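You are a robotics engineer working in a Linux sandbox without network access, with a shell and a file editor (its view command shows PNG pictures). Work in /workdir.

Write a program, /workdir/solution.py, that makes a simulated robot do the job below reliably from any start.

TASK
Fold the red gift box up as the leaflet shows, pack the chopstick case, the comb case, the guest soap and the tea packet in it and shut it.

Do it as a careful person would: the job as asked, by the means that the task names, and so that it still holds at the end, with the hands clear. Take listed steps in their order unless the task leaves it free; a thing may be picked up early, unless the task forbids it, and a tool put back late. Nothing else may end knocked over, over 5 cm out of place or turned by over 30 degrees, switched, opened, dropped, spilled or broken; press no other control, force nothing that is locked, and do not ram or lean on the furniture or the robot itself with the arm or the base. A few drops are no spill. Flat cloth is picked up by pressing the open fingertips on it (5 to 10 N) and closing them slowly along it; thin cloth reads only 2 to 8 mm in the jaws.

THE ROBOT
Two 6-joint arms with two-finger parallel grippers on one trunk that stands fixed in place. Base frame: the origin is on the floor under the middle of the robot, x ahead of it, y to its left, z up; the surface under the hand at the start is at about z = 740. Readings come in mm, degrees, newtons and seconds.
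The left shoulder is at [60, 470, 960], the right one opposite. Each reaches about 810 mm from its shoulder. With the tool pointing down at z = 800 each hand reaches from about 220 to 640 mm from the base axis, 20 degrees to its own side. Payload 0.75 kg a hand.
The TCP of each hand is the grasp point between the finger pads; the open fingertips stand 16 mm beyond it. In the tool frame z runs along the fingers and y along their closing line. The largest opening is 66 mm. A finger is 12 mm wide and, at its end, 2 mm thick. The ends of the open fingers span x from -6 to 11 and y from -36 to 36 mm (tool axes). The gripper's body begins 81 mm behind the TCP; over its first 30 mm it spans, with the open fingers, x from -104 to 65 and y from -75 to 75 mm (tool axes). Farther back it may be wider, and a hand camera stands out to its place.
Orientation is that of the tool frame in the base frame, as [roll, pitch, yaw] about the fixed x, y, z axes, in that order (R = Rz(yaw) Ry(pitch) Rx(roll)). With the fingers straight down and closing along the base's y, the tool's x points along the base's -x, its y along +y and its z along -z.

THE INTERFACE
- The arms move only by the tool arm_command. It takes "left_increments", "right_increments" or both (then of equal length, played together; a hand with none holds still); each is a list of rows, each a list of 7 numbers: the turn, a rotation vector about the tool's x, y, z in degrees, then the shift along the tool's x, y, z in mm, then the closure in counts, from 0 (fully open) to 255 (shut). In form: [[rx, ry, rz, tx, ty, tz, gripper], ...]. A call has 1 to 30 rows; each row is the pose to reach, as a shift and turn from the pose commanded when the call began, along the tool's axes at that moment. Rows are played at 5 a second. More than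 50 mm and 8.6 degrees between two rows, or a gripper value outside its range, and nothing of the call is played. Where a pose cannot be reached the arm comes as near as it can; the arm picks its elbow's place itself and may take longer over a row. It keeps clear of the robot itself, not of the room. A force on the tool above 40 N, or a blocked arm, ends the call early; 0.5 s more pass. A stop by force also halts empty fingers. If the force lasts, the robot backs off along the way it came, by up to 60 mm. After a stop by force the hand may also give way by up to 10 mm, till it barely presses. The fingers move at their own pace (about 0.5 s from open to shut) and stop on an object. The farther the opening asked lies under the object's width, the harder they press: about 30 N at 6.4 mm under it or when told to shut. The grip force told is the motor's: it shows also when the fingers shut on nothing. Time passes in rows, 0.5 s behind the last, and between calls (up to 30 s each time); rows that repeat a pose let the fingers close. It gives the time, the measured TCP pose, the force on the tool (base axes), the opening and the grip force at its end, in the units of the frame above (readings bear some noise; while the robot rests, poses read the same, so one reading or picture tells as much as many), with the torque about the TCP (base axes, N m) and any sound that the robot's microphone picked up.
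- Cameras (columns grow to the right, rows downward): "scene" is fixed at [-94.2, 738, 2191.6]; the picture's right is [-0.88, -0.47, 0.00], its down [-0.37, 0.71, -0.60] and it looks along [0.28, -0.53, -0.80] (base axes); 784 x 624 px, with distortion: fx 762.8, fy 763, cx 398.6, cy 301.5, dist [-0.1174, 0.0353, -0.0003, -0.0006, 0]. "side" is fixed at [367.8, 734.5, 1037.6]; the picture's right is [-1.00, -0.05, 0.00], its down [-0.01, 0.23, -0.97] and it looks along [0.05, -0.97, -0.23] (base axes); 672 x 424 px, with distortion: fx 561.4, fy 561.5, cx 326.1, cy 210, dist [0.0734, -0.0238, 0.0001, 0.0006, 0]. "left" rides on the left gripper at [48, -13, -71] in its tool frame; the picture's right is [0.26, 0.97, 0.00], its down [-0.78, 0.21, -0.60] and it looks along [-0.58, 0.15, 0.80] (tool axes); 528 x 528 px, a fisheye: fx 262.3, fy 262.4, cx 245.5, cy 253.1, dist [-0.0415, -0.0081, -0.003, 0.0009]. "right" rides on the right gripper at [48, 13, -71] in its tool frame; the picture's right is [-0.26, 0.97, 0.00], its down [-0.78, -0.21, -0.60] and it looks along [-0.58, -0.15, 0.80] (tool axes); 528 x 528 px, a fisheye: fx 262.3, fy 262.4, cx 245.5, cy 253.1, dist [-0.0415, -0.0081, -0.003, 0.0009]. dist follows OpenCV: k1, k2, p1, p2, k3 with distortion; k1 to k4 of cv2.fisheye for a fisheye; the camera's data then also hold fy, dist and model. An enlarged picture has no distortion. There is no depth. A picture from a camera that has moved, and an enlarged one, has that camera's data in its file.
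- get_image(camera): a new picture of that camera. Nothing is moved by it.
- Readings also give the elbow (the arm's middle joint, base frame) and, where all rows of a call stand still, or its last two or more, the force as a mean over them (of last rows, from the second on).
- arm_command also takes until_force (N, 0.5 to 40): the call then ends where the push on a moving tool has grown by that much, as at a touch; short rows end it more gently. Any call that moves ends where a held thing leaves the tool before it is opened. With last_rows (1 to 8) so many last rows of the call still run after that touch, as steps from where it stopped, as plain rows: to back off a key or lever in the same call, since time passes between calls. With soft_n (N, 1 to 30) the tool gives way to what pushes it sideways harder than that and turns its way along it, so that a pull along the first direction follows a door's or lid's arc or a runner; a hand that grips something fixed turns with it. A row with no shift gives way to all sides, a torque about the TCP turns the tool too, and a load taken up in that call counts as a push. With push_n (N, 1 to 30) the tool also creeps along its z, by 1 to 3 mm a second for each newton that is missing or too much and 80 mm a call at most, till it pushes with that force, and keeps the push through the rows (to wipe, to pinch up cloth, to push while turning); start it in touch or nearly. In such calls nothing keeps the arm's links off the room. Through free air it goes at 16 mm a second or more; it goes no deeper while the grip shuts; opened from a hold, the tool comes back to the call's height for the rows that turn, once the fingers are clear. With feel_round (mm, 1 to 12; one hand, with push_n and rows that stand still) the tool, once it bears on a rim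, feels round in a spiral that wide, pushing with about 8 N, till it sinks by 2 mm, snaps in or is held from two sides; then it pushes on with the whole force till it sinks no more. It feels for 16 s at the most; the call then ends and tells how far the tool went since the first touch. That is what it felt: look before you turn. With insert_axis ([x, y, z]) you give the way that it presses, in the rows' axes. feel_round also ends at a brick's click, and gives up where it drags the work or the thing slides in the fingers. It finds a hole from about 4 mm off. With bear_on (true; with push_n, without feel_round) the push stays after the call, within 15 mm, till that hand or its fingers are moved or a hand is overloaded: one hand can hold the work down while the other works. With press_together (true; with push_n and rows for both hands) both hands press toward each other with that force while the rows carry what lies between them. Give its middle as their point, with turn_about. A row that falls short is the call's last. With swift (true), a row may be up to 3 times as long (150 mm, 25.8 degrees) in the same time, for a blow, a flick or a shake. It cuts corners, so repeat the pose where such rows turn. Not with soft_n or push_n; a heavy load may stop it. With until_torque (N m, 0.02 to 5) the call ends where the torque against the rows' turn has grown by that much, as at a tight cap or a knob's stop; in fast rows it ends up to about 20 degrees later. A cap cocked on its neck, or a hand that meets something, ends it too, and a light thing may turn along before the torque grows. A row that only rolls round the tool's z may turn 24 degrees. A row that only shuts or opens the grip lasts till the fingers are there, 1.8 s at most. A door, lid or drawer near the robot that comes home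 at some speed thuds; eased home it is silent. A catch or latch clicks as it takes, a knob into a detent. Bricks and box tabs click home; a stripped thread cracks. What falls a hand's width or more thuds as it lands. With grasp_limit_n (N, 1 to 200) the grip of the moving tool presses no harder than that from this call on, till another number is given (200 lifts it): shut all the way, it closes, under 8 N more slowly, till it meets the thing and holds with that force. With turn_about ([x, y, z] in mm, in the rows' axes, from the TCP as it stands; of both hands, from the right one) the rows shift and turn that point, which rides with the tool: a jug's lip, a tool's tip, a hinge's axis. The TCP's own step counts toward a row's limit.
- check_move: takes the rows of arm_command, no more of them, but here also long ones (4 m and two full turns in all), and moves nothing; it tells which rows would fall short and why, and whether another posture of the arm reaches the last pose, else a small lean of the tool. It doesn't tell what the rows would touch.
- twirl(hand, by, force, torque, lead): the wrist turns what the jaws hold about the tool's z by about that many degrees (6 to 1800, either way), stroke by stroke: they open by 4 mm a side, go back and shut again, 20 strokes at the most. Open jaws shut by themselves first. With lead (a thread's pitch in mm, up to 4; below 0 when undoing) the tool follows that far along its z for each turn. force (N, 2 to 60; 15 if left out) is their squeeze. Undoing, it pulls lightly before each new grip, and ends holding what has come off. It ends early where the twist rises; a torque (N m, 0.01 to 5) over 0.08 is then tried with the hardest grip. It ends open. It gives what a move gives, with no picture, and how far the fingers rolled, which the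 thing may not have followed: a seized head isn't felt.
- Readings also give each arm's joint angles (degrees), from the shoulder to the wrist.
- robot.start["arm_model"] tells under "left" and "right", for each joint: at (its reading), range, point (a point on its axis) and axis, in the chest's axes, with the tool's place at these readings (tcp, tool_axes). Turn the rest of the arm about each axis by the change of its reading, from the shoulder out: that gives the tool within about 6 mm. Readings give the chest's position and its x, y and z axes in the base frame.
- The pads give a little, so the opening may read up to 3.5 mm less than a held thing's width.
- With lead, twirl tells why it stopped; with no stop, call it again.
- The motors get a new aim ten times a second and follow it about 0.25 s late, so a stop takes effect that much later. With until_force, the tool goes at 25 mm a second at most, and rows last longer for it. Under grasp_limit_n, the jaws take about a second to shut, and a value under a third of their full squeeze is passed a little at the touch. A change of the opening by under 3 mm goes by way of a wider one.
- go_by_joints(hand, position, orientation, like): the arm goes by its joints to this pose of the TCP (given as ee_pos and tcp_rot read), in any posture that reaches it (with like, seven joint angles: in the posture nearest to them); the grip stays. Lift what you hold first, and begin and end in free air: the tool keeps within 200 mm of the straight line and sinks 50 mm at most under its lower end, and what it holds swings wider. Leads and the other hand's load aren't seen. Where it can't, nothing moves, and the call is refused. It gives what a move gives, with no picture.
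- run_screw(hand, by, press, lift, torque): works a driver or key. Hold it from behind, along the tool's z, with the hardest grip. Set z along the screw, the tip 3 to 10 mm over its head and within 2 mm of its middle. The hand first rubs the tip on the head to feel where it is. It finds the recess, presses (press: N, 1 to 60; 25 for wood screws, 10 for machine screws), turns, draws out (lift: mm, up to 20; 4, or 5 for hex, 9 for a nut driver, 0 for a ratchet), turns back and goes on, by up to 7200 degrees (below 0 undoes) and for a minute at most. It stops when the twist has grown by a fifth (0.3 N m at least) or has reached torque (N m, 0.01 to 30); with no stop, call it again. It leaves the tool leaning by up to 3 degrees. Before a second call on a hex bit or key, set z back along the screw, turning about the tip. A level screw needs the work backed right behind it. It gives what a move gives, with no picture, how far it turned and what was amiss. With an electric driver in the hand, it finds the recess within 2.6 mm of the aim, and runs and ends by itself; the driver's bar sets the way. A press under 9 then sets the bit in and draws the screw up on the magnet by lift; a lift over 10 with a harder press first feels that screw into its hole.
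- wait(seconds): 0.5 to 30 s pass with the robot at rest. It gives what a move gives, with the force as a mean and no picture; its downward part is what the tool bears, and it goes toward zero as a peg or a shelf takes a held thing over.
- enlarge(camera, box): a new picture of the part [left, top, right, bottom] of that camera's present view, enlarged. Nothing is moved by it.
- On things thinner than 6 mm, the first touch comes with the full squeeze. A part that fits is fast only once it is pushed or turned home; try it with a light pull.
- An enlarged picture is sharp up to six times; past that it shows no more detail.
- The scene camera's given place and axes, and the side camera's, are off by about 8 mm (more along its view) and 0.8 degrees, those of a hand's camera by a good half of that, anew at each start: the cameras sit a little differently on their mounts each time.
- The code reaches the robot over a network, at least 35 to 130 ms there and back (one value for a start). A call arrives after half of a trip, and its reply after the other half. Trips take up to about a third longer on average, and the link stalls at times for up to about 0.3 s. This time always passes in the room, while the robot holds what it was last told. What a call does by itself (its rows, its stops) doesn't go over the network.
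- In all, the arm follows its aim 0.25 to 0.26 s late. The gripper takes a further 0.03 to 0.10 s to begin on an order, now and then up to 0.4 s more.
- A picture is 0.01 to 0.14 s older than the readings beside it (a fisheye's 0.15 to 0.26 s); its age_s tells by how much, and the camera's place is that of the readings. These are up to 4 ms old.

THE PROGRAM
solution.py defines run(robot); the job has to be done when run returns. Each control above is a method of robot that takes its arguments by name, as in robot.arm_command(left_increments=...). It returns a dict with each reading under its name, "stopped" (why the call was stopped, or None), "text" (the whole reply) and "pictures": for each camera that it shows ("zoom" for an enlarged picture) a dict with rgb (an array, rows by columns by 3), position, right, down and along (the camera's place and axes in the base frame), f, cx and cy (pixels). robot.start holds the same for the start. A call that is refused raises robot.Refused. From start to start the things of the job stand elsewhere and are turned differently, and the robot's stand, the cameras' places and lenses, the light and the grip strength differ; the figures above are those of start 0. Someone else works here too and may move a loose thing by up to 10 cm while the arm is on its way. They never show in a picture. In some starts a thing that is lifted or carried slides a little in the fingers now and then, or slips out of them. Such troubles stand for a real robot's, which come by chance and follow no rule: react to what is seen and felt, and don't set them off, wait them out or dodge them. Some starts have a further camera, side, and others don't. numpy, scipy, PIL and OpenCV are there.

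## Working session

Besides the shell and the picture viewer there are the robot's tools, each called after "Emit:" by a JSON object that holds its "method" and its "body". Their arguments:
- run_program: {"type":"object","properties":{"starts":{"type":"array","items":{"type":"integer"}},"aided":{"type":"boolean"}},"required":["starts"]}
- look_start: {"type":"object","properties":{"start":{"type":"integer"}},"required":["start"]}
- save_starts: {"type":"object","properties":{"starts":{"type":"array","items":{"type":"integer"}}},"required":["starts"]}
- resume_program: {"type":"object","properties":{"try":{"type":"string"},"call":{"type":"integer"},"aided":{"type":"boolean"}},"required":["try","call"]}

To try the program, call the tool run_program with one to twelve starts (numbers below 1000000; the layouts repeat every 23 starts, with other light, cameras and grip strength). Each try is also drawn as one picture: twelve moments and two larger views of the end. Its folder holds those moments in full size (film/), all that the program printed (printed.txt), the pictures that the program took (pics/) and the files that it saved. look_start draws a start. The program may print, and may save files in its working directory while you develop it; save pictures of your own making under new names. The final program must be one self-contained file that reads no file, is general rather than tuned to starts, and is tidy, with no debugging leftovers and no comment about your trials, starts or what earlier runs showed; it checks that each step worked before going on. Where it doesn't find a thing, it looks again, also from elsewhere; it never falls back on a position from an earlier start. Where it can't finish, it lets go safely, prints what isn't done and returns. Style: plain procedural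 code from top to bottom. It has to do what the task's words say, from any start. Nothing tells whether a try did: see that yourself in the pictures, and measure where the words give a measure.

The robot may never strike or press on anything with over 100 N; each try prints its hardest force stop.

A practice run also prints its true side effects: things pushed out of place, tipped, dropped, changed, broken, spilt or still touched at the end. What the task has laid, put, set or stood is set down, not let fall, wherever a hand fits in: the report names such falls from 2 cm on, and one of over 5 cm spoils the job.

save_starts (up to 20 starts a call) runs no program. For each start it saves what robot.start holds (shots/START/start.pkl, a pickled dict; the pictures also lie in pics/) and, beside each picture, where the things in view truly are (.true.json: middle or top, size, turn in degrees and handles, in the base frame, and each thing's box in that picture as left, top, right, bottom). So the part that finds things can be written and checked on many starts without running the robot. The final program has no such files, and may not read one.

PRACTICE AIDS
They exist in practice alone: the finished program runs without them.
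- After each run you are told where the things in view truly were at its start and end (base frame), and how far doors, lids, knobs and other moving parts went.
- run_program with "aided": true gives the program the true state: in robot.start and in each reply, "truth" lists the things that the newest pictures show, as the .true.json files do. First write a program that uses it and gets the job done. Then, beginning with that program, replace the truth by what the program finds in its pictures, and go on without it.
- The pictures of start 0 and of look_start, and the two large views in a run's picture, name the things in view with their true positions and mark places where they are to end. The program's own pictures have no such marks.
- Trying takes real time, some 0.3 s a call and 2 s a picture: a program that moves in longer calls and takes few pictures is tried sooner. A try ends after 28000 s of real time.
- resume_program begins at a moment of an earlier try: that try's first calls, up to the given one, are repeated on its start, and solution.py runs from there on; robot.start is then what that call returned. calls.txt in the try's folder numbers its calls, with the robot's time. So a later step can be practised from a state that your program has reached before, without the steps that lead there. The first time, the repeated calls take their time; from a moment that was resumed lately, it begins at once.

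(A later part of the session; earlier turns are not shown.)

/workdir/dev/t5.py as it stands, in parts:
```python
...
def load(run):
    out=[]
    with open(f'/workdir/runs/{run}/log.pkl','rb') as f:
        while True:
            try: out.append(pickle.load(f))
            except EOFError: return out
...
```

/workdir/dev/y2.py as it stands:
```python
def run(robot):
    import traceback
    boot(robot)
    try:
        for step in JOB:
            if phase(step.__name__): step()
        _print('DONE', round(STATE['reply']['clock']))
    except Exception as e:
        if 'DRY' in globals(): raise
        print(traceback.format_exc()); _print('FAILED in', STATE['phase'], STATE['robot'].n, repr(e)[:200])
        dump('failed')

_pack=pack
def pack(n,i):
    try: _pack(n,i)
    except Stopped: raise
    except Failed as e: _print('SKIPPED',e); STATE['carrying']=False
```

```bash
cd /workdir; cut -c1-230 runs/059_start35/dev.txt
```

```text
  MOVED 1 knurled post [325.0, 345.0, 780.0] 90.0 -> [415.0, 345.0, 780.0] 90.0
  MOVED 2 knurled post [415.0, 345.0, 780.0] 90.0 -> [325.0, 345.0, 780.0] 90.0
  MOVED 2 knurled post [325.0, 345.0, 780.0] 90.0 -> [415.0, 345.0, 780.0] 90.0
CHECKPOINT take_bearings 2
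left (8, np.float64(0.5139156070014633))
  MOVED 27 knurled post [415.0, 345.0, 780.0] 90.0 -> [325.0, 345.0, 780.0] 90.0
  MOVED 27 knurled post [325.0, 345.0, 780.0] 90.0 -> [415.0, 345.0, 780.0] 90.0
  MOVED 28 knurled post [415.0, 345.0, 780.0] 90.0 -> [325.0, 345.0, 780.0] 90.0
right (8, np.float64(0.8745814260454461))
  MOVED 52 knurled post [325.0, 345.0, 780.0] 90.0 -> [415.0, 345.0, 780.0] 90.0
  MOVED 53 knurled post [415.0, 345.0, 780.0] 90.0 -> [325.0, 345.0, 780.0] 90.0
  MOVED 53 knurled post [325.0, 345.0, 780.0] 90.0 -> [415.0, 345.0, 780.0] 90.0
  MOVED 54 knurled post [415.0, 345.0, 780.0] 90.0 -> [325.0, 345.0, 780.0] 90.0
  MOVED 54 knurled post [325.0, 345.0, 780.0] 90.0 -> [415.0, 345.0, 780.0] 90.0
  MOVED 55 knurled post [415.0, 345.0, 780.0] 90.0 -> [325.0, 345.0, 780.0] 90.0
  MOVED 55 knurled post [325.0, 345.0, 780.0] 90.0 -> [415.0, 345.0, 780.0] 90.0
  MOVED 56 knurled post [415.0, 345.0, 780.0] 90.0 -> [325.0, 345.0, 780.0] 90.0
  MOVED 56 knurled post [325.0, 345.0, 780.0] 90.0 -> [415.0, 345.0, 780.0] 90.0
[56 75s] flat | ([349.0, -140.0, 741.0], 32.0, 0) 
left (8, np.float64(0.5488999643670918))
  MOVED 60 knurled post [415.0, 345.0, 780.0] 90.0 -> [325.0, 345.0, 780.0] 90.0
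  MOVED 60 knurled post [325.0, 345.0, 780.0] 90.0 -> [415.0, 345.0, 780.0] 90.0
right (8, np.float64(0.8869294099354734))
  MOVED 64 knurled post [415.0, 345.0, 780.0] 90.0 -> [325.0, 345.0, 780.0] 90.0
  MOVED 64 knurled post [325.0, 345.0, 780.0] 90.0 -> [415.0, 345.0, 780.0] 90.0
CHECKPOINT place_blank 64
   hands say 378 -96 1.1 [72 112s] slid | ([373.0, -99.0, 741.0], 4.0, 0) 
   hands say 380 -89 -1.7 [80 120s] slid | ([381.0, -90.0, 741.0], -2.0, 0) 
CHECKPOINT crease 80
[87 128s] look | ([381.0, -90.0, 741.0], -2.0, 0) 
  [90] -125 -2 [  -1.5 -193.2    2.1] F [-8.2 -6.2 11.1] Router=0.0 Rtop=0.5 Rinner=-0.0 [381.0, -90.0, 741.0] -2.0 0 gap 66.0
  [91] -115 -1 [  -2.8 -186.6    2. ] F [-1.2 -5.7  1.8] Router=0.0 Rtop=0.5 Rinner=-0.0 [381.0, -91.0, 741.0] -2.0 0 gap 66.0
  [92] -115 6 [  -3.  -186.4    6.7] F [ 2.5 -4.8 -6.6] Router=2.2 Rtop=0.6 Rinner=0.3 [381.0, -91.0, 741.0] -2.0 0 gap 66.0
  [93] -126 6 [  -7.2 -193.     7.2] F [ 6.5  4.  -4.8] Router=0.4 Rtop=1.0 Rinner=0.8 [381.0, -91.0, 741.0] -2.0 0 gap 66.0
  [95] -125 0 [  -0.7 -196.8   17.7] F [-9.6 -7.8 18.2] Router=0.4 Rtop=1.0 Rinner=0.8 [381.0, -91.0, 741.0] -2.0 0 gap 65.9
  [96] -113 0 [  -2.1 -190.1   17.5] F [ 6.4 -3.  -2.4] Router=0.6 Rtop=1.1 Rinner=0.9 [381.0, -91.0, 741.0] -2.0 0 gap 66.0
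  [97] -113 8 [  -5.8 -187.2   20.6] F [-0.8 -4.8 -5.1] Router=3.1 Rtop=2.7 Rinner=2.5 [381.0, -91.0, 741.0] -2.0 0 gap 66.0
  [98] -112 18 [  -6.5 -183.9   26.7] F [-0.7 -2.4 -6.3] Router=5.5 Rtop=5.9 Rinner=5.5 [381.0, -91.0, 741.0] -2.0 0 gap 66.0
  [99] -109 30 [  -6.9 -179.6   34. ] F [-2.4 -2.9 -4.6] Router=7.1 Rtop=10.2 Rinner=9.8 [381.0, -91.0, 741.0] -2.0 0 gap 66.0
  [100] -102 36 [  -6.6 -175.4   39.2] F [-1.2 -3.  -5.1] Router=7.4 Rtop=14.0 Rinner=13.6 [381.0, -91.0, 741.0] -2.0 0 gap 66.0
  [101] -89 46 [  -6.5 -169.8   48.4] F [ 0.2 -2.3 -5.3] Router=9.4 Rtop=22.3 Rinner=20.6 [381.0, -91.0, 741.0] -2.0 0 gap 50.1
  [102] -73 52 [  -6.6 -160.1   54.6] F [ 0.2 -1.7 -4.9] Router=12.9 Rtop=32.3 Rinner=23.6 [381.0, -91.0, 741.0] -2.0 0 gap 36.3
[104 148s] lifted | ([381.0, -91.0, 741.0], -2.0, 0) Rinner=24 Router=13 Rtop=32
  [105] -57 49 [   0.1 -149.2   47.8] F [-7.1 -5.9  1.9] Router=13.3 Rtop=51.3 Rinner=23.4 [381.0, -91.0, 741.0] -2.0 0 gap 24.5
  [106] -63 21 [   0.6 -160.3   21.7] F [ 1.9 -0.6  2.8] Router=1.5 Rtop=62.7 Rinner=18.5 [381.0, -91.0, 741.0] -2.0 0 gap 10.0
  [115] tip 50 [ -36.4 -161.    55.9] F [ 3.4  4.1 -6. ] front=49.0 Router=12.7 Rtop=59.4 Rinner=18.2 [362.0, -91.0, 784.0] -2.0 49 gap 0.8
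[117 165s] tipped | ([362.0, -91.0, 784.0], -2.0, 50) front=49 Rinner=18 Router=13 Rtop=59
  [119] tip 22 [ -11.5 -161.    40.1] F [-5.1 -4.9  1.4] front=22.2 Router=9.4 Rtop=60.5 Rinner=19.6 [378.0, -91.0, 762.0] -2.0 22 gap 0.8
  [123] tip 0 [  -0.8 -159.9   21.1] F [-7.2 -5.6  2.4] front=21.8? Router=7.8 Rtop=61.7 Rinner=19.8 [381.0, -90.0, 741.0] -2.0 0 gap 0.8
  [135] tip 74 [  59.8 -162.2   65.1] F [-15.6  -9.5   8.3] back=73.8 Router=3.0 Rtop=69.6 Rinner=16.3 [422.0, -94.0, 795.0] -1.0 74 gap 1.0
[137 195s] tipped | ([422.0, -94.0, 795.0], -1.0, 74) back=74 front=22? Rinner=16 Router=3 Rtop=70
  [139] tip 35 [  22.  -161.9   48.8] F [ 5.8  2.6 -0.1] back=35.1 Router=3.4 Rtop=69.8 Rinner=16.4 [392.0, -93.0, 773.0] -1.0 35 gap 1.0
  [143] tip 0 [  -0.4 -158.9   20.2] F [0.2 1.8 2.8] back=34.8? Router=6.8 Rtop=64.4 Rinner=18.1 [384.0, -88.0, 741.0] -3.0 0 gap 1.0
CHECKPOINT raise_back 149
[153 222s] look | ([381.0, -89.0, 741.0], -2.0, 0) back=35? front=22? Rinner=10 Router=2 Rtop=39
  [158] over [-52.2 -85.8  51.8] F [5.  3.2 3.2] back=36.3? lid=14.6 [381.0, -90.0, 741.0] -3.0 0 gap 25.6
CHECKPOINT raise_front 161
[165 282s] look | ([381.0, -90.0, 741.0], -3.0, 0) back=36? front=22? Rinner=9 Rtop=38
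  [171] over [  3.5 -26.5  32.7] F [-6.  -6.6  5.2] front=137.8 [387.0, -92.0, 741.0] -1.0 0 gap 50.3
CHECKPOINT fold_left_ears 174
[178 333s] look | ([388.0, -92.0, 741.0], -1.0, 0) back=85? front=84? Rinner=9 Rtop=38
[189 351s] look | ([388.0, -92.0, 741.0], -1.0, 0) back=85 front=84 Rinner=9 Rtop=38
  [192] over [32.1 68.  16.6] F [-6.5  6.9  4.1] Lback ear=148.4 back=77.9 [388.0, -92.0, 741.0] -1.0 0 gap 0.0
  [195] out [ 21.4 182.3  67.3] F [ 7.2 -5.1 -5.5] Lback ear=89.8 back=77.4? [388.0, -92.0, 741.0] -1.0 0 gap 0.0
[203 385s] look | ([388.0, -92.0, 741.0], -1.0, 0) back=86 front=84 Lbackear=90? Rinner=9 Rtop=38
  [207] over [-32.5  67.9  18. ] F [-8.1  8.9  3.1] Lfront ear=146.3 front=76.7 [388.0, -92.0, 741.0] -1.0 0 gap 0.0
  [210] out [-31.7 147.2  88.7] F [ 5.5 -7.9 -3.7] Lfront ear=87.8 front=76.7 [388.0, -92.0, 741.0] -1.0 0 gap 0.0
CHECKPOINT bend_left_flap 214
[218 424s] look | ([388.0, -92.0, 741.0], -1.0, 0) back=86 front=84 Lbackear=90? Lfrontear=88 Rinner=9 Rtop=38
  [221] -125 -2 [ -1.4 192.9   1.4] F [-7.   7.7  6. ] Louter=0.0 Ltop=-0.2 Linner=0.6 [388.0, -92.0, 741.0] -1.0 0 gap 66.0
  [222] -115 -1 [ -4.1 184.8   1.6] F [-6.7 11.   3.3] Louter=0.0 Ltop=-0.2 Linner=0.5 [388.0, -92.0, 741.0] -1.0 0 gap 66.0
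  [223] -115 6 [ -4.3 184.5   8.6] F [ 1.2  2.1 -5.7] Louter=2.4 Ltop=1.3 Linner=1.1 [388.0, -92.0, 741.0] -1.0 0 gap 66.0
  [224] -126 6 [ -7.3 192.7   8. ] F [ 8.7 -8.9 -6. ] Louter=0.3 Ltop=1.2 Linner=1.3 [388.0, -92.0, 741.0] -1.0 0 gap 66.0
  [226] -125 0 [ -0.7 196.6  16.1] F [-8.9  7.5  9.9] Louter=0.3 Ltop=1.2 Linner=1.3 [388.0, -92.0, 741.0] -1.0 0 gap 66.0
  [227] -113 0 [ -1.8 188.   15.9] F [-4.3  7.4  7.5] Louter=0.3 Ltop=1.2 Linner=1.3 [388.0, -92.0, 741.0] -1.0 0 gap 65.7
  [228] -113 8 [ -5.2 185.9  20.4] F [-0.   1.7 -6.5] Louter=3.5 Ltop=1.9 Linner=1.7 [388.0, -92.0, 741.0] -1.0 0 gap 65.8
  [229] -112 18 [ -4.8 182.8  27.8] F [-7.1  6.3  2.1] Louter=6.9 Ltop=4.9 Linner=4.5 [388.0, -92.0, 741.0] -1.0 0 gap 65.7
  [230] -109 30 [ -4.6 178.9  35. ] F [-5.7  7.6  1.7] Louter=9.9 Ltop=7.7 Linner=7.2 [388.0, -92.0, 741.0] -1.0 0 gap 65.7
  [231] -102 36 [ -4.9 175.7  39.6] F [-7.4 10.1  2.9] Louter=9.3 Ltop=11.5 Linner=11.0 [388.0, -92.0, 741.0] -1.0 0 gap 65.8
  [232] -89 46 [ -4.3 170.4  50.2] F [ 1.5  0.8 -4.9] Louter=7.4 Ltop=23.7 Linner=21.3 [388.0, -92.0, 741.0] -1.0 0 gap 50.1
  [233] -73 52 [ -4.9 160.8  55.3] F [-6.5  8.8  1.2] Louter=13.1 Ltop=30.5 Linner=23.5 [388.0, -92.0, 741.0] -1.0 0 gap 36.7
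[235 444s] lifted | ([388.0, -92.0, 741.0], -1.0, 0) back=86? front=84 Lbackear=90 Lfrontear=88 Linner=24 Louter=13 Ltop=30 Rinner=9? Rtop=38
  [236] -53 52 [ -4.9 141.   54.2] F [-6.9  9.   1.9] Louter=12.5 Ltop=53.2 Linner=24.4 [388.0, -92.0, 741.0] -1.0 0 gap 36.7
  [237] -79 46 [ -7.9 155.5  49.1] F [ 10.1 -10.3  -4.2] Louter=10.0 Ltop=38.7 Linner=16.1 [388.0, -92.0, 741.0] -1.0 0 gap 50.5
  [238] -120 34 [ -7.7 186.9  39.3] F [ 7.9 -7.5 -3. ] Louter=0.5 Ltop=23.3 Linner=9.4 [388.0, -92.0, 741.0] -1.0 0 gap 65.6
[243 454s] look | ([388.0, -92.0, 741.0], -1.0, 0) back=86 front=84 Lbackear=90? Lfrontear=88? Linner=9 Ltop=23? Rinner=9 Rtop=38
  [245] -124 10 [ -7.3 192.8  13.7] F [ 1.6 -0.9  3.9] Louter=0.5 Ltop=23.3 Linner=9.3 [388.0, -92.0, 741.0] -1.0 0 gap 65.6
  [246] -112 13 [ -7.  183.3  17.8] F [-6.1  5.7  2. ] Louter=0.5 Ltop=23.3 Linner=9.3 [388.0, -92.0, 741.0] -1.0 0 gap 65.6
  [247] -102 26 [ -6.7 172.4  30.9] F [ 0.6 -0.1 -5.4] Louter=1.1 Ltop=25.6 Linner=9.8 [388.0, -92.0, 741.0] -1.0 0 gap 66.1
  [248] -85 41 [ -6.4 161.4  45.9] F [ 1.5  0.3 -6.3] Louter=5.7 Ltop=36.2 Linner=14.4 [388.0, -92.0, 741.0] -1.0 0 gap 55.8
  [249] -72 49 [ -6.2 154.6  52.6] F [-7.5  8.4  0.8] Louter=8.7 Ltop=43.4 Linner=17.5 [388.0, -92.0, 741.0] -1.0 0 gap 44.2
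  [250] -57 51 [ -5.  140.8  55.3] F [-5.8  7.6  2.5] Louter=9.0 Ltop=57.4 Linner=22.0 [388.0, -92.0, 741.0] -1.0 0 gap 40.5
  [251] -41 48 [ -5.3 125.5  53.5] F [-6.8  8.1  2.7] Louter=8.1 Ltop=81.3 Linner=22.0 [388.0, -92.0, 741.0] -1.0 0 gap 40.4
  [252] -31 34 [ -5.8 118.5  41.8] F [ 7.9 -7.8 -4.1] Louter=0.1 Ltop=108.1 Linner=21.5 [388.0, -92.0, 741.0] -1.0 0 gap 32.2
  [253] -27 26 [ -6.9 118.7  33.1] F [ 2.1 -1.3  3.4] Louter=-0.0 Ltop=120.8 Linner=19.8 [388.0, -92.0, 741.0] -1.0 0 gap 24.4
  [255] -34 38 [ -6.7 122.1  44. ] F [ 0.5  0.2 -5.6] Louter=3.1 Ltop=107.1 Linner=14.0 [388.0, -92.0, 741.0] -1.0 0 gap 32.0
  [256] -56 43 [ -8.1 148.4  43.8] F [-7.2  8.1  1.3] Louter=1.1 Ltop=80.0 Linner=11.2 [388.0, -92.0, 741.0] -1.0 0 gap 19.9
  [257] shut [ -7.  160.2  43.4] F [  9.1 -10.3  -0.2] Louter=1.4 Ltop=76.5 Linner=9.7 [389.0, -92.0, 741.0] -1.0 0 gap 1.1
CHECKPOINT roll_left 259
[261 481s] knee | ([388.0, -92.0, 741.0], -1.0, 0) back=86? front=84 Lbackear=90 Lfrontear=88 Linner=9 Louter=18 Ltop=68 Rinner=9? Rtop=38
  [262] -70 12 [ -7.1 141.5  22.1] F [ 7.4 -8.5 -5.4] Louter=17.8 Ltop=68.5 Linner=8.9 [388.0, -92.0, 741.0] -1.0 0 gap 66.0
  [263] -55 13 [ -6.4 125.5  24. ] F [-6.6  6.6  3.1] Louter=17.8 Ltop=68.5 Linner=8.9 [388.0, -92.0, 741.0] -1.0 0 gap 66.0
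  [264] -43 29 [ -7.  117.2  42.5] F [ 9.3 -8.1 -5.2] Louter=34.4 Ltop=68.4 Linner=8.9 [388.0, -92.0, 741.0] -1.0 0 gap 66.0
  [265] -34 39 [ -7.1 110.5  51.6] F [ 0.6 -0.3 -7.3] Louter=45.5 Ltop=68.4 Linner=8.9 [388.0, -92.0, 741.0] -1.0 0 gap 66.0
  [266] -23 47 [-6.8 97.5 61.1] F [-7.1  8.9  1.7] Louter=61.8 Ltop=68.3 Linner=8.9 [388.0, -92.0, 741.0] -1.0 0 gap 66.0
  [267] -11 51 [-6.  87.  64.7] F [-7.   8.4  1.8] Louter=73.5 Ltop=68.3 Linner=8.9 [388.0, -92.0, 741.0] -1.0 0 gap 66.0
  [268] -1 52 [-6.  76.4 66.6] F [-7.2 10.1  1.6] Louter=85.6 Ltop=68.3 Linner=8.9 [388.0, -92.0, 741.0] -1.0 0 gap 66.0
  [269] -2 50 [-6.3 81.1 60.8] F [ 9.  -9.  -3.5] Louter=88.3 Ltop=66.9 Linner=9.0 [389.0, -92.0, 741.0] -1.0 0 gap 49.3
  [270] -1 38 [-5.3 81.  48.3] F [-7.4  8.5  2.6] Louter=87.1 Ltop=80.3 Linner=14.3 [389.0, -92.0, 741.0] -1.0 0 gap 49.3
  [271] -1 27 [-6.  81.6 34.7] F [-6.   7.2  2.9] Louter=90.3 Ltop=77.8 Linner=41.9 [389.0, -92.0, 741.0] -1.0 0 gap 41.8
  [272] -1 17 [-6.7 87.2 19. ] F [-1.3  0.7  2.8] Louter=89.6 Ltop=90.4 Linner=59.3 [389.0, -92.0, 741.0] -1.0 0 gap 28.7
  [273] -1 10 [-7.8 89.5 10.9] F [-8.8 12.3  2.9] Louter=89.2 Ltop=91.2 Linner=68.8 [389.0, -92.0, 741.0] -1.0 0 gap 24.2
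  [274] 5 19 clicks 0 [-8.7 98.5 12.9] F [ 10.9 -16.   -7.7] Louter=89.7 Ltop=73.6 Linner=106.6 [388.0, -92.0, 741.0] -1.0 0 gap 6.4
  TEXT 275 heard: click, click
  [275] 5 10 clicks 2 [-9.7 98.5  7.2] F [ 0.6 -3.4  8.7] Louter=89.5 Ltop=88.6 Linner=91.9 [388.0, -92.0, 741.0] -1.0 0 gap 6.3
CHECKPOINT fold_right_ears 276
[285 517s] look | ([418.0, 41.0, 741.0], -1.0, 0) back=85 front=84 Lbackear=90 Lfrontear=90 Linner=92 Louter=90 Ltop=89 Rinner=9 Rtop=38?
  [288] over [ 35.1 -67.   39.1] F [-6.6 -7.1  4.3] Rback ear=143.9 back=86.3 [421.0, 44.0, 741.0] 0.0 0 gap 0.2
  [291] out [  22.  -176.5   89.8] F [ 8.1  5.6 -4.8] Rback ear=87.1 back=86.3? [421.0, 44.0, 741.0] 0.0 0 gap 0.2
[295 544s] look | ([421.0, 44.0, 741.0], 0.0, 0) back=86 front=84 Lbackear=90 Lfrontear=90 Linner=92 Louter=90 Ltop=89 Rbackear=87? Rinner=9 Rtop=38?
  [299] over [-30.9 -67.7  17.8] F [-7.6 -7.6  1.7] Rfront ear=145.3 front=84.1 [421.0, 45.0, 741.0] -1.0 0 gap 0.2
  [302] out [ -30.9 -147.5   85.9] F [ 7.2  7.2 -3.2] Rfront ear=86.5 front=84.1? [420.0, 45.0, 741.0] -1.0 0 gap 0.2
CHECKPOINT bend_right_flap 302
[306 574s] look | ([420.0, 45.0, 741.0], -1.0, 0) back=86 front=84 Lbackear=90 Lfrontear=90 Linner=92 Louter=90 Ltop=89 Rbackear=87? Rfrontear=86? Rinner=9 Rtop=38?
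  [308] -124 10 [  -7.1 -192.6   15.4] F [1.  0.6 3.5] Router=0.2 Rtop=37.8 Rinner=9.1 [420.0, 45.0, 741.0] -1.0 0 gap 65.8
  [309] -112 13 [  -7.4 -180.1   17.5] F [-7.9 -6.8  2. ] Router=0.2 Rtop=37.8 Rinner=9.1 [420.0, 45.0, 741.0] -1.0 0 gap 65.8
  [310] -102 26 [  -8.6 -171.5   27.7] F [-0.7 -1.  -5.6] Router=0.2 Rtop=37.8 Rinner=9.1 [420.0, 45.0, 741.0] -1.0 0 gap 65.8
  [311] -85 41 [  -7.2 -160.8   42.2] F [-0.4 -1.2 -5.6] Router=3.6 Rtop=43.3 Rinner=10.3 [420.0, 45.0, 741.0] -1.0 0 gap 55.7
  [312] -72 49 [  -7.3 -154.8   48.7] F [-5.5 -6.8  0.3] Router=6.3 Rtop=50.5 Rinner=12.5 [420.0, 45.0, 741.0] -1.0 0 gap 43.9
  [313] -57 51 [  -6.9 -141.6   53.9] F [-7.6 -7.9  2.3] Router=7.8 Rtop=63.6 Rinner=16.5 [420.0, 45.0, 741.0] -1.0 0 gap 40.1
  [314] -41 48 [  -6.3 -124.9   55.1] F [-6.2 -7.2  2.7] Router=9.2 Rtop=82.5 Rinner=19.6 [421.0, 45.0, 741.0] -1.0 0 gap 40.1
  [315] -31 34 [  -6.3 -116.9   41.7] F [2.3 1.7 4.2] Router=-0.0 Rtop=111.4 Rinner=19.9 [420.0, 45.0, 741.0] -1.0 0 gap 32.4
  [316] -27 26 [  -6.1 -117.    33.4] F [1.5 1.5 4.1] Router=-0.0 Rtop=123.4 Rinner=19.0 [420.0, 45.0, 741.0] -1.0 0 gap 24.3
  [318] -34 38 [  -6.5 -121.    39.3] F [-0.8 -1.  -6.4] Router=3.4 Rtop=111.3 Rinner=15.3 [420.0, 45.0, 741.0] -1.0 0 gap 32.1
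  [319] -56 43 [  -6.8 -148.    44. ] F [-8.2 -8.4  1.8] Router=2.9 Rtop=78.9 Rinner=11.0 [420.0, 45.0, 741.0] -1.0 0 gap 20.2
  [320] shut [  -7.6 -159.7   41.5] F [ 7.9  8.5 -0.4] Router=0.9 Rtop=77.3 Rinner=9.4 [420.0, 45.0, 741.0] -1.0 0 gap 1.2
CHECKPOINT roll_right 322
[324 601s] knee | ([420.0, 46.0, 741.0], -1.0, 0) back=86? front=84? Lbackear=90 Lfrontear=90 Linner=91 Louter=90 Ltop=89 Rbackear=87 Rfrontear=86 Rinner=9 Router=16 Rtop=70
  [325] -70 12 [  -8.4 -139.6   21.9] F [ 7.3  7.4 -4.8] Router=16.5 Rtop=70.1 Rinner=8.8 [420.0, 46.0, 741.0] -1.0 0 gap 66.1
  [326] -55 13 [  -7.5 -123.6   26.3] F [-4.8 -5.1  2.8] Router=17.3 Rtop=70.1 Rinner=8.8 [421.0, 46.0, 741.0] -1.0 0 gap 66.2
  [327] -43 29 [  -6.1 -116.2   40.9] F [ 7.2  7.5 -5.7] Router=33.3 Rtop=69.9 Rinner=8.8 [421.0, 46.0, 741.0] -1.0 0 gap 66.2
  [328] -34 39 [  -6.9 -110.    50.1] F [-1.3 -2.1 -6.3] Router=42.8 Rtop=69.9 Rinner=8.8 [421.0, 46.0, 742.0] -1.0 0 gap 66.2
  [329] -23 47 [ -6.8 -96.8  61.1] F [-7.  -7.7  1. ] Router=60.4 Rtop=69.9 Rinner=8.8 [421.0, 46.0, 741.0] -1.0 0 gap 66.2
  [330] -11 51 [ -6.3 -86.   66. ] F [-8.6 -8.8  0.9] Router=73.1 Rtop=69.9 Rinner=8.8 [421.0, 46.0, 742.0] -1.0 0 gap 66.2
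  [331] -1 52 [ -6.6 -76.1  66.9] F [-8.3 -9.1  1.1] Router=84.5 Rtop=69.9 Rinner=8.8 [421.0, 46.0, 741.0] -1.0 0 gap 66.2
  [332] -2 50 [ -7.3 -80.6  60. ] F [ 8.5  7.4 -2.6] Router=87.2 Rtop=69.8 Rinner=8.8 [422.0, 46.0, 741.0] -1.0 0 gap 50.5
  [333] -1 38 [ -6.2 -81.6  48.3] F [-7.1 -7.9  1.3] Router=84.3 Rtop=85.3 Rinner=11.0 [422.0, 46.0, 741.0] -1.0 0 gap 50.2
  [334] -1 27 [ -6.  -82.   34.7] F [-7.  -8.8  2.3] Router=89.1 Rtop=95.2 Rinner=23.1 [422.0, 46.0, 741.0] -1.0 0 gap 41.4
  [335] -1 17 [ -6.5 -85.5  20.6] F [-5.9 -7.5  2.5] Router=89.8 Rtop=100.2 Rinner=46.0 [422.0, 47.0, 741.0] -1.0 0 gap 30.4
  [336] -1 10 [ -7.2 -88.7  12.4] F [-7.5 -8.8  2.9] Router=90.3 Rtop=102.0 Rinner=56.1 [423.0, 47.0, 741.0] -1.0 0 gap 24.5
  [337] 5 19 clicks 0 [ -9.3 -98.9  14.8] F [ 9.7 13.7 -4.8] Router=89.7 Rtop=76.1 Rinner=104.2 [421.0, 45.0, 742.0] -1.0 0 gap 6.1
  TEXT 338 heard: click, click
  [338] 5 10 clicks 2 [ -9.5 -99.8   7.2] F [0.2 0.7 8.7] Router=89.5 Rtop=88.3 Rinner=92.2 [421.0, 45.0, 741.0] -1.0 0 gap 6.1
CHECKPOINT bring_near 339
[346 635s] look | ([421.0, 45.0, 741.0], -1.0, 0) back=86 front=86 Lbackear=90? Lfrontear=90? Linner=91? Louter=90? Ltop=90 Rbackear=90 Rfrontear=90 Rinner=92 Router=90 Rtop=88
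  MOVED 347 knurled post [415.0, 345.0, 780.0] 90.0 -> [325.0, 345.0, 780.0] 90.0
  MOVED 351 knurled post [325.0, 345.0, 780.0] 90.0 -> [415.0, 345.0, 780.0] 90.0
  MOVED 352 knurled post [415.0, 345.0, 780.0] 90.0 -> [325.0, 345.0, 780.0] 90.0
  MOVED 352 knurled post [325.0, 345.0, 780.0] 90.0 -> [415.0, 345.0, 780.0] 90.0
  MOVED 353 knurled post [415.0, 345.0, 780.0] 90.0 -> [325.0, 345.0, 780.0] 90.0
  MOVED 353 knurled post [325.0, 345.0, 780.0] 90.0 -> [415.0, 345.0, 780.0] 90.0
  MOVED 354 knurled post [415.0, 345.0, 780.0] 90.0 -> [325.0, 345.0, 780.0] 90.0
  MOVED 354 knurled post [325.0, 345.0, 780.0] 90.0 -> [415.0, 345.0, 780.0] 90.0
  MOVED 355 knurled post [415.0, 345.0, 780.0] 90.0 -> [325.0, 345.0, 780.0] 90.0
  MOVED 355 knurled post [325.0, 345.0, 780.0] 90.0 -> [415.0, 345.0, 780.0] 90.0
[355 649s] look | ([345.0, -46.0, 741.0], 0.0, 0) back=86? front=86? Lbackear=90? Lfrontear=90? Linner=91? Louter=90? Ltop=90 Rbackear=90 Rfrontear=90 Rinner=92 Router=90 Rtop=88
CHECKPOINT pack_all 355
  MOVED 356 knurled post [415.0, 345.0, 780.0] 90.0 -> [325.0, 345.0, 780.0] 90.0
  MOVED 356 knurled post [325.0, 345.0, 780.0] 90.0 -> [415.0, 345.0, 780.0] 90.0
  MOVED 357 knurled post [415.0, 345.0, 780.0] 90.0 -> [325.0, 345.0, 780.0] 90.0
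  MOVED 357 knurled post [325.0, 345.0, 780.0] 90.0 -> [415.0, 345.0, 780.0] 90.0
  MOVED 358 knurled post [415.0, 345.0, 780.0] 90.0 -> [325.0, 345.0, 780.0] 90.0
  MOVED 358 knurled post [325.0, 345.0, 780.0] 90.0 -> [415.0, 345.0, 780.0] 90.0
  MOVED 359 knurled post [415.0, 345.0, 780.0] 90.0 -> [325.0, 345.0, 780.0] 90.0
  MOVED 359 knurled post [325.0, 345.0, 780.0] 90.0 -> [415.0, 345.0, 780.0] 90.0
[359 649s] items | ([345.0, -46.0, 741.0], 0.0, 0) back=86? front=86? Lbackear=90? Lfrontear=90? Linner=91? Louter=90? Ltop=90 Rbackear=90 Rfrontear=90 Rinner=92 Router=90 Rtop=88
guest soap left 0.0 [-36.6  59.   50.8  -1.6  70.6 123.4] [-60.7  56.9  54.6   2.4  75.9 121.9]
  MOVED 360 knurled post [415.0, 345.0, 780.0] 90.0 -> [325.0, 345.0, 780.0] 90.0
  MOVED 360 knurled post [325.0, 345.0, 780.0] 90.0 -> [415.0, 345.0, 780.0] 90.0
  [364] took [171.4 176.    2.3] F [-8.2  6.5  1.4]  [343.0, -47.0, 741.0] 1.0 0 gap 39.3
  [370] down [-10.6  51.5   8.9] F [-1.4  2.2  4.9]  [331.0, -45.0, 742.0] 8.0 1 gap 39.3
  MOVED 372 guest soap [344.0, 6.0, 752.0] -1.0 -> [353.0, 8.0, 751.0] -3.0
[376 682s] look | ([338.0, -41.0, 741.0], 5.0, 0) back=86? front=86? Lbackear=90 Lfrontear=90 Linner=91 Louter=90 Ltop=90 lid=-4? Rbackear=90? Rfrontear=90 Rinner=92? Router=90 Rtop=88
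[380 682s] items | ([338.0, -41.0, 741.0], 5.0, 0) back=86? front=86? Lbackear=90 Lfrontear=90 Linner=91 Louter=90 Ltop=90 lid=-4? Rbackear=90? Rfrontear=90 Rinner=92? Router=90 Rtop=88
tea packet right 0.0 [ 14.1  24.3 122.2  -6.   35.8 -48.9] [  58.1   43.9   81.9  -11.6   62.9 -125. ]
  MOVED 382 knurled post [415.0, 345.0, 780.0] 90.0 -> [325.0, 345.0, 780.0] 90.0
  MOVED 385 tea packet [389.0, -413.0, 749.0] 62.0 -> [383.0, -411.0, 749.0] 63.0
  [385] took [  23.2 -368.6    3.3] F [-1.5 -0.7  4.2]  [338.0, -41.0, 741.0] 5.0 0 gap 40.8
  [391] down [-10.6 -51.9   8.6] F [1.7 2.7 2.5]  [338.0, -41.0, 741.0] 5.0 0 gap 40.8
  MOVED 392 tea packet [339.0, -91.0, 758.0] -175.0 -> [339.0, -92.0, 751.0] -175.0
[397 718s] look | ([338.0, -41.0, 741.0], 5.0, 0) back=86? front=86? Lbackear=90? Lfrontear=90 Linner=91 Louter=90 Ltop=90 Rbackear=90? Rfrontear=90 Rinner=92 Router=90 Rtop=88
[401 718s] items | ([338.0, -41.0, 741.0], 5.0, 0) back=86? front=86? Lbackear=90? Lfrontear=90 Linner=91 Louter=90 Ltop=90 Rbackear=90? Rfrontear=90 Rinner=92 Router=90 Rtop=88
comb case right 0.0 [   3.9   39.9   90.6   -6.    51.9 -100.1] [  59.6   47.    75.9   -6.    59.4 -126.4]
  MOVED 406 comb case [529.0, -472.0, 748.0] 103.0 -> [522.0, -475.0, 748.0] 105.0
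  [406] took [ 149.7 -435.6    4.5] F [0.7 0.  5.2]  [338.0, -41.0, 741.0] 5.0 0 gap 34.9
  [412] down [-9.9 -1.6  4.5] F [-0.2 -0.3  2.6]  [338.0, -41.0, 741.0] 5.0 0 gap 34.9
[418 752s] look | ([338.0, -41.0, 741.0], 5.0, 0) back=86? front=86? Lbackear=90? Lfrontear=90 Linner=91 Louter=90 Ltop=90 Rbackear=90? Rfrontear=90 Rinner=92 Router=90 Rtop=88
[422 752s] items | ([338.0, -41.0, 741.0], 5.0, 0) back=86? front=86? Lbackear=90? Lfrontear=90 Linner=91 Louter=90 Ltop=90 Rbackear=90? Rfrontear=90 Rinner=92 Router=90 Rtop=88
chopstick case left 0.0 [-38.3  24.4 121.   -1.6  35.   91.6] [ -62.1   57.9   49.    -1.6   73.4 -153.2]
  MOVED 424 knurled post [325.0, 345.0, 780.0] 90.0 -> [415.0, 345.0, 780.0] 90.0
  MOVED 425 knurled post [415.0, 345.0, 780.0] 90.0 -> [325.0, 345.0, 780.0] 90.0
  MOVED 425 knurled post [325.0, 345.0, 780.0] 90.0 -> [415.0, 345.0, 780.0] 90.0
  MOVED 426 knurled post [415.0, 345.0, 780.0] 90.0 -> [325.0, 345.0, 780.0] 90.0
  MOVED 426 knurled post [325.0, 345.0, 780.0] 90.0 -> [415.0, 345.0, 780.0] 90.0
  MOVED 427 knurled post [415.0, 345.0, 780.0] 90.0 -> [325.0, 345.0, 780.0] 90.0
  MOVED 427 knurled post [325.0, 345.0, 780.0] 90.0 -> [415.0, 345.0, 780.0] 90.0
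  [427] took [ 19.3 296.9   3.2] F [ 3.  -3.5  5.4]  [338.0, -41.0, 741.0] 5.0 0 gap 25.0
  [434] down [-11.1   1.7  23.8] F [-0.8  2.6  3. ]  [338.0, -41.0, 741.0] 5.0 0 gap 25.0
[440 790s] look | ([338.0, -41.0, 741.0], 5.0, 0) back=86? front=86? Lbackear=90? Lfrontear=90 Linner=91 Louter=90 Ltop=90 Rbackear=90? Rfrontear=90 Rinner=92 Router=90 Rtop=88
CHECKPOINT fold_tuck 440
[449 802s] look | ([339.0, -41.0, 741.0], 5.0, 0) back=86 front=86 Lbackear=90? Lfrontear=90? Linner=91? Louter=90? Ltop=90 Rbackear=90 Rfrontear=90 Rinner=92 Router=90 Rtop=89
  [454] tuck over [ 39.9  72.4 157.6] F [-4.9  6.3  5.3] tuck=111.0 lid=-0.4 back=86.2? [340.0, -40.0, 741.0] 4.0 0 gap 0.6
CHECKPOINT fold_wings 457
[462 832s] look | ([340.0, -40.0, 741.0], 4.0, 0) back=86 front=86 Lbackear=90? Lfrontear=90? Linner=91? Louter=90? Ltop=89 Rbackear=90 Rfrontear=90 Rinner=91 Router=90 Rtop=89 tuck=52?
  MOVED 465 chopstick case [328.0, -36.0, 768.0] 95.0 -> [341.0, -41.0, 769.0] 89.0
  MOVED 465 comb case [345.0, -39.0, 750.0] -174.0 -> [357.0, -46.0, 750.0] 179.0
  MOVED 465 guest soap [355.0, 9.0, 751.0] -4.0 -> [372.0, 1.0, 751.0] -10.0
  MOVED 465 tea packet [340.0, -92.0, 751.0] -175.0 -> [346.0, -98.0, 751.0] 179.0
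  [465] over [ 77.   77.7 113.1] F [-2.5 16.7  6.1] Lwing=54.7 lid=9.4 back=86.1? [352.0, -46.0, 741.0] -2.0 0 gap 0.0
  MOVED 467 chopstick case [341.0, -41.0, 769.0] 89.0 -> [318.0, -37.0, 768.0] 101.0
  MOVED 467 comb case [357.0, -47.0, 750.0] 179.0 -> [335.0, -39.0, 750.0] -169.0
  MOVED 467 guest soap [373.0, 0.0, 751.0] -10.0 -> [340.0, 10.0, 751.0] 2.0
  MOVED 467 tea packet [347.0, -98.0, 751.0] 179.0 -> [336.0, -92.0, 751.0] -169.0
  [468] out [ 27.  161.6 143. ] F [ 6.1 -4.  -5.5] Lwing=30.6 lid=9.1? back=89.5 [331.0, -40.0, 741.0] 10.0 0 gap 0.0
[472 860s] look | ([332.0, -40.0, 741.0], 9.0, 0) back=90 front=86 Lbackear=90? Lfrontear=90? Linner=91? Louter=90? Ltop=89 Lwing=31 lid=9? Rbackear=90 Rfrontear=90 Rinner=90 Router=90 Rtop=90 tuck=52?
[484 879s] look | ([334.0, -41.0, 741.0], 8.0, 0) back=89 front=86 Lbackear=90 Lfrontear=90 Linner=90 Louter=90 Ltop=90 Lwing=31 Rbackear=90? Rfrontear=90? Rinner=90? Router=90? Rtop=91 tuck=52?
  [487] over [ 37.3 -58.1 109.3] F [-6.5 -3.8  2.7] Rwing=148.4 lid=-2.7 back=89.4? [333.0, -41.0, 741.0] 8.0 0 gap 0.0
  [490] out [  18.8 -161.5  138.2] F [ 7.3  2.  -5.2] Rwing=89.3 lid=-2.7? back=89.4 [334.0, -41.0, 741.0] 9.0 0 gap 0.0
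CHECKPOINT close_box 490
[499 916s] look | ([334.0, -41.0, 741.0], 9.0, 0) back=89? front=86? Lbackear=90? Lfrontear=90 Linner=90 Louter=90 Ltop=90 Lwing=30 Rbackear=90? Rfrontear=90 Rinner=90 Router=90 Rtop=90 Rwing=89 tuck=49?
  [503] steer 89 46 [ 47.1   7.9 166.5] F [ 9.9 -7.8 -3.8] lid=1.5 tuck=49.1 Lwing=30.5 Rwing=89.3 back=89.4 front=85.5? [334.0, -41.0, 741.0] 9.0 0 gap 65.8
  [504] steer 77 58 [ 25.5   9.5 152.7] F [ 8.8 -9.2 -2.8] lid=11.7 tuck=66.7 Lwing=30.5 Rwing=89.3 back=89.4 front=85.5? [334.0, -41.0, 741.0] 9.0 0 gap 65.8
  [505] steer 74 74 [ 18.9   9.2 145.2] F [ 7.4 -8.  -2.2] lid=14.5 tuck=82.3 Lwing=30.5 Rwing=89.3 back=89.4 front=85.5 [334.0, -41.0, 741.0] 9.0 0 gap 62.4
  [506] steer 66 88 [  6.3   9.  133.1] F [  6.7 -10.   -0.6] lid=20.5 tuck=96.5 Lwing=30.5 Rwing=89.3 back=90.2 front=85.5 [332.0, -41.0, 741.0] 9.0 0 gap 59.9
  [507] steer 60 98 [ -1.4   8.7 125. ] F [ 3.8 -7.2 -1.2] lid=26.4 tuck=105.2 Lwing=30.4 Rwing=89.3 back=90.5 front=85.5 [330.0, -41.0, 741.0] 9.0 0 gap 54.0
  [510] backed [63.9 -4.9 35.1] F [3.4 1.3 2.4]  [330.0, -41.0, 741.0] 9.0 0 gap 40.0
  [511] steer 50 105 [ -6.4   7.3 114. ] F [-3.   8.1  4.2] lid=29.7 tuck=118.6 Lwing=27.8 Rwing=89.3 back=90.7 front=85.4 [327.0, -42.0, 741.0] 9.0 0 gap 50.4
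  [512] steer 40 107 [-12.    7.7 103.3] F [-2.  10.   4.3] lid=36.5 tuck=121.6 Lwing=20.6 Rwing=89.2 back=91.1 front=85.4 [327.0, -41.0, 741.0] 9.0 0 gap 50.6
  [513] steer 30 107 [-19.6   7.5  89.5] F [0.3 4.7 4. ] lid=48.3 tuck=122.3 Lwing=8.2 Rwing=89.2 back=91.4 front=85.4 [327.0, -41.0, 741.0] 9.0 0 gap 50.6
  [514] steer 18 105 [-27.6   7.8  69.4] F [ 1.4 -5.   4.1] lid=66.8 tuck=119.5 Lwing=-5.9 Rwing=89.2 back=91.4 front=85.4 [327.0, -41.0, 741.0] 9.0 0 gap 50.8
[518 944s] entered | ([327.0, -41.0, 741.0], 9.0, 0) back=91 front=85 Lbackear=90? Lfrontear=90 Linner=88 Louter=90? Ltop=93 Lwing=-6 lid=67 Rbackear=90 Rfrontear=90? Rinner=89? Router=90? Rtop=90? Rwing=89 tuck=119
  [519] press 13 [-35.4   9.8  67. ] F [-0.8  4.3  4.6] lid=73.8 tuck=98.9 Lwing=-12.0 Rwing=89.2 back=91.4 front=85.4 [325.0, -41.0, 741.0] 9.0 0 gap 58.5
  [520] press 7 [-39.3   9.6  64.9] F [-2.   8.4  2.9] lid=81.8 tuck=95.4 Lwing=-18.1 Rwing=89.2? back=91.3 front=85.4 [326.0, -41.0, 741.0] 9.0 0 gap 65.9
  [521] press -1 [-40.9  10.   63. ] F [-2.6 11.5  5.8] lid=88.7 tuck=90.5 Lwing=-22.6 Rwing=89.2? back=91.3 front=85.4 [325.0, -41.0, 741.0] 9.0 0 gap 65.7
[526 972s] pressed | ([325.0, -42.0, 741.0], 9.0, 0) back=91 front=85 Lbackear=90? Lfrontear=89 Linner=86 Louter=89 Ltop=93 Lwing=-23 lid=89 Rbackear=90 Rfrontear=90? Rinner=89? Router=90? Rtop=90? Rwing=89? tuck=91
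[535 1004s] look | ([325.0, -42.0, 741.0], 9.0, 0) back=91? front=85? Lbackear=90? Lfrontear=89 Linner=86 Louter=90 Ltop=93 Lwing=-23 lid=89? Rbackear=90? Rfrontear=90 Rinner=89 Router=90 Rtop=90 Rwing=89 tuck=91?
```

```bash
cd /workdir; cat > lg.sh <<'E'
#!/bin/bash
# lg.sh run from to [pattern]
grep -v -E "MOVED|^ *File|^ *[~^]" runs/$1/dev.txt | awk -v a=$2 -v b=$3 '{ if (match($0,/\[[0-9]+/)) { n=substr($0,RSTART+1,RLENGTH-1)+0; if ($0 ~ /^ *(hands.*)?\[[0-9]+/) cur=n } if (cur>=a && cur<=b) print }' | sed -E 's/\.0,/,/g; s/, 74[01]\.0\]/]/; s/ +/ /g; s/\[ /[/g; s/ [A-Za-z]+=[-0-9.]+\?//g' | grep -E "${4:-.}" | cut -c1-170
E
chmod +x lg.sh; for s in 26 34 44 24; do echo == $s; ./lg.sh 059_start$s 176 200; done; python3 - <<'E'
import cv2,numpy as np,pickle,glob
ims=[]
for s in (26,34,44):
    d=pickle.load(open(sorted(glob.glob('/workdir/runs/059_start%d/dump_*.pkl'%s))[-1],'rb'))
    im=cv2.imdecode(d['pics'][0]['rgb'],1)[:,:,::-1]; ims.append(cv2.resize((255*(im/255.)**0.7).astype(np.uint8),(640,510)))
cv2.imwrite('/workdir/pics/v.png',np.hstack(ims))
E
```

```text
== 26
[178 330s] look | ([384, -94], 1, 0) Rinner=9 Rtop=34
[189 349s] look | ([384, -94], 1, 0) back=84 front=85 Rinner=9 Rtop=34
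STOPPED 192 stopped in row 11 (left hand): the arm was blocked (hand on something outside); the commanded pose is now the measured one
Traceback (most recent call last):
<run_path>.Stopped: stopped in row 11 (left hand): the arm was blocked (hand on something outside); the commanded pose is now the measured one
[196 357s] failed | ([384, -93], 1, 0) front=85 Rinner=9 Rtop=34
== 34
[181 338s] look | ([376, -92], -2, 0) back=84 front=85 Rinner=9 Rtop=32
 [184] over [33.6 66.3 18.7] F [-5.6 6.7 4.8] Lback ear=-0.9 back=61.4 [376, -93] -2.0 0 gap 0.1
 [187] out [19.6 182.2 65.9] F [6.4 -5.3 -6. ] Lback ear=-0.9 [376, -93] -2.0 0 gap 0.1
STOPPED 188 stopped in row 8 (right hand): the force on the tool passed its limit at 40 N (the readings are from after the stop); the commanded pose is now the measured o
Traceback (most recent call last):
<run_path>.Stopped: stopped in row 8 (right hand): the force on the tool passed its limit at 40 N (the readings are from after the stop); the commanded pose is now the me
[192 362s] failed | ([378, -94], -3, 0) back=62 front=85 Rinner=9 Router=2 Rtop=32
== 44
[178 325s] look | ([384, -99], 2, 0) Rinner=10 Rtop=33
[189 342s] look | ([384, -99], 2, 0) back=84 front=84 Rinner=10 Rtop=33
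STOPPED 192 stopped in row 9 (right hand): the force on the tool passed its limit at 40 N (the readings are from after the stop); the commanded pose is now the measured o
Traceback (most recent call last):
<run_path>.Stopped: stopped in row 9 (right hand): the force on the tool passed its limit at 40 N (the readings are from after the stop); the commanded pose is now the me
[196 350s] failed | ([387, -96], 1, 0) front=83 Rinner=10 Rtop=33
== 24
[181 336s] look | ([380, -102], 2, 0) back=85 front=84 Rinner=11 Rtop=32
 [184] over [35.1 64.5 18.1] F [-5.5 8. 4.5] Lback ear=-1.0 back=61.1 [380, -102] 2.0 0 gap 0.0
 [187] out [17.5 182. 68.2] F [7. -4.4 -6. ] Lback ear=-1.0 [381, -102] 2.0 0 gap 0.0
[195 371s] look | ([384, -103], -1, 0) back=62 front=84 Rinner=11 Rtop=32
 [199] over [-28.9 64.9 18.6] F [-7.5 10.6 3.3] Lfront ear=146.3 front=78.8 [385, -103] -1.0 0 gap 0.0
```

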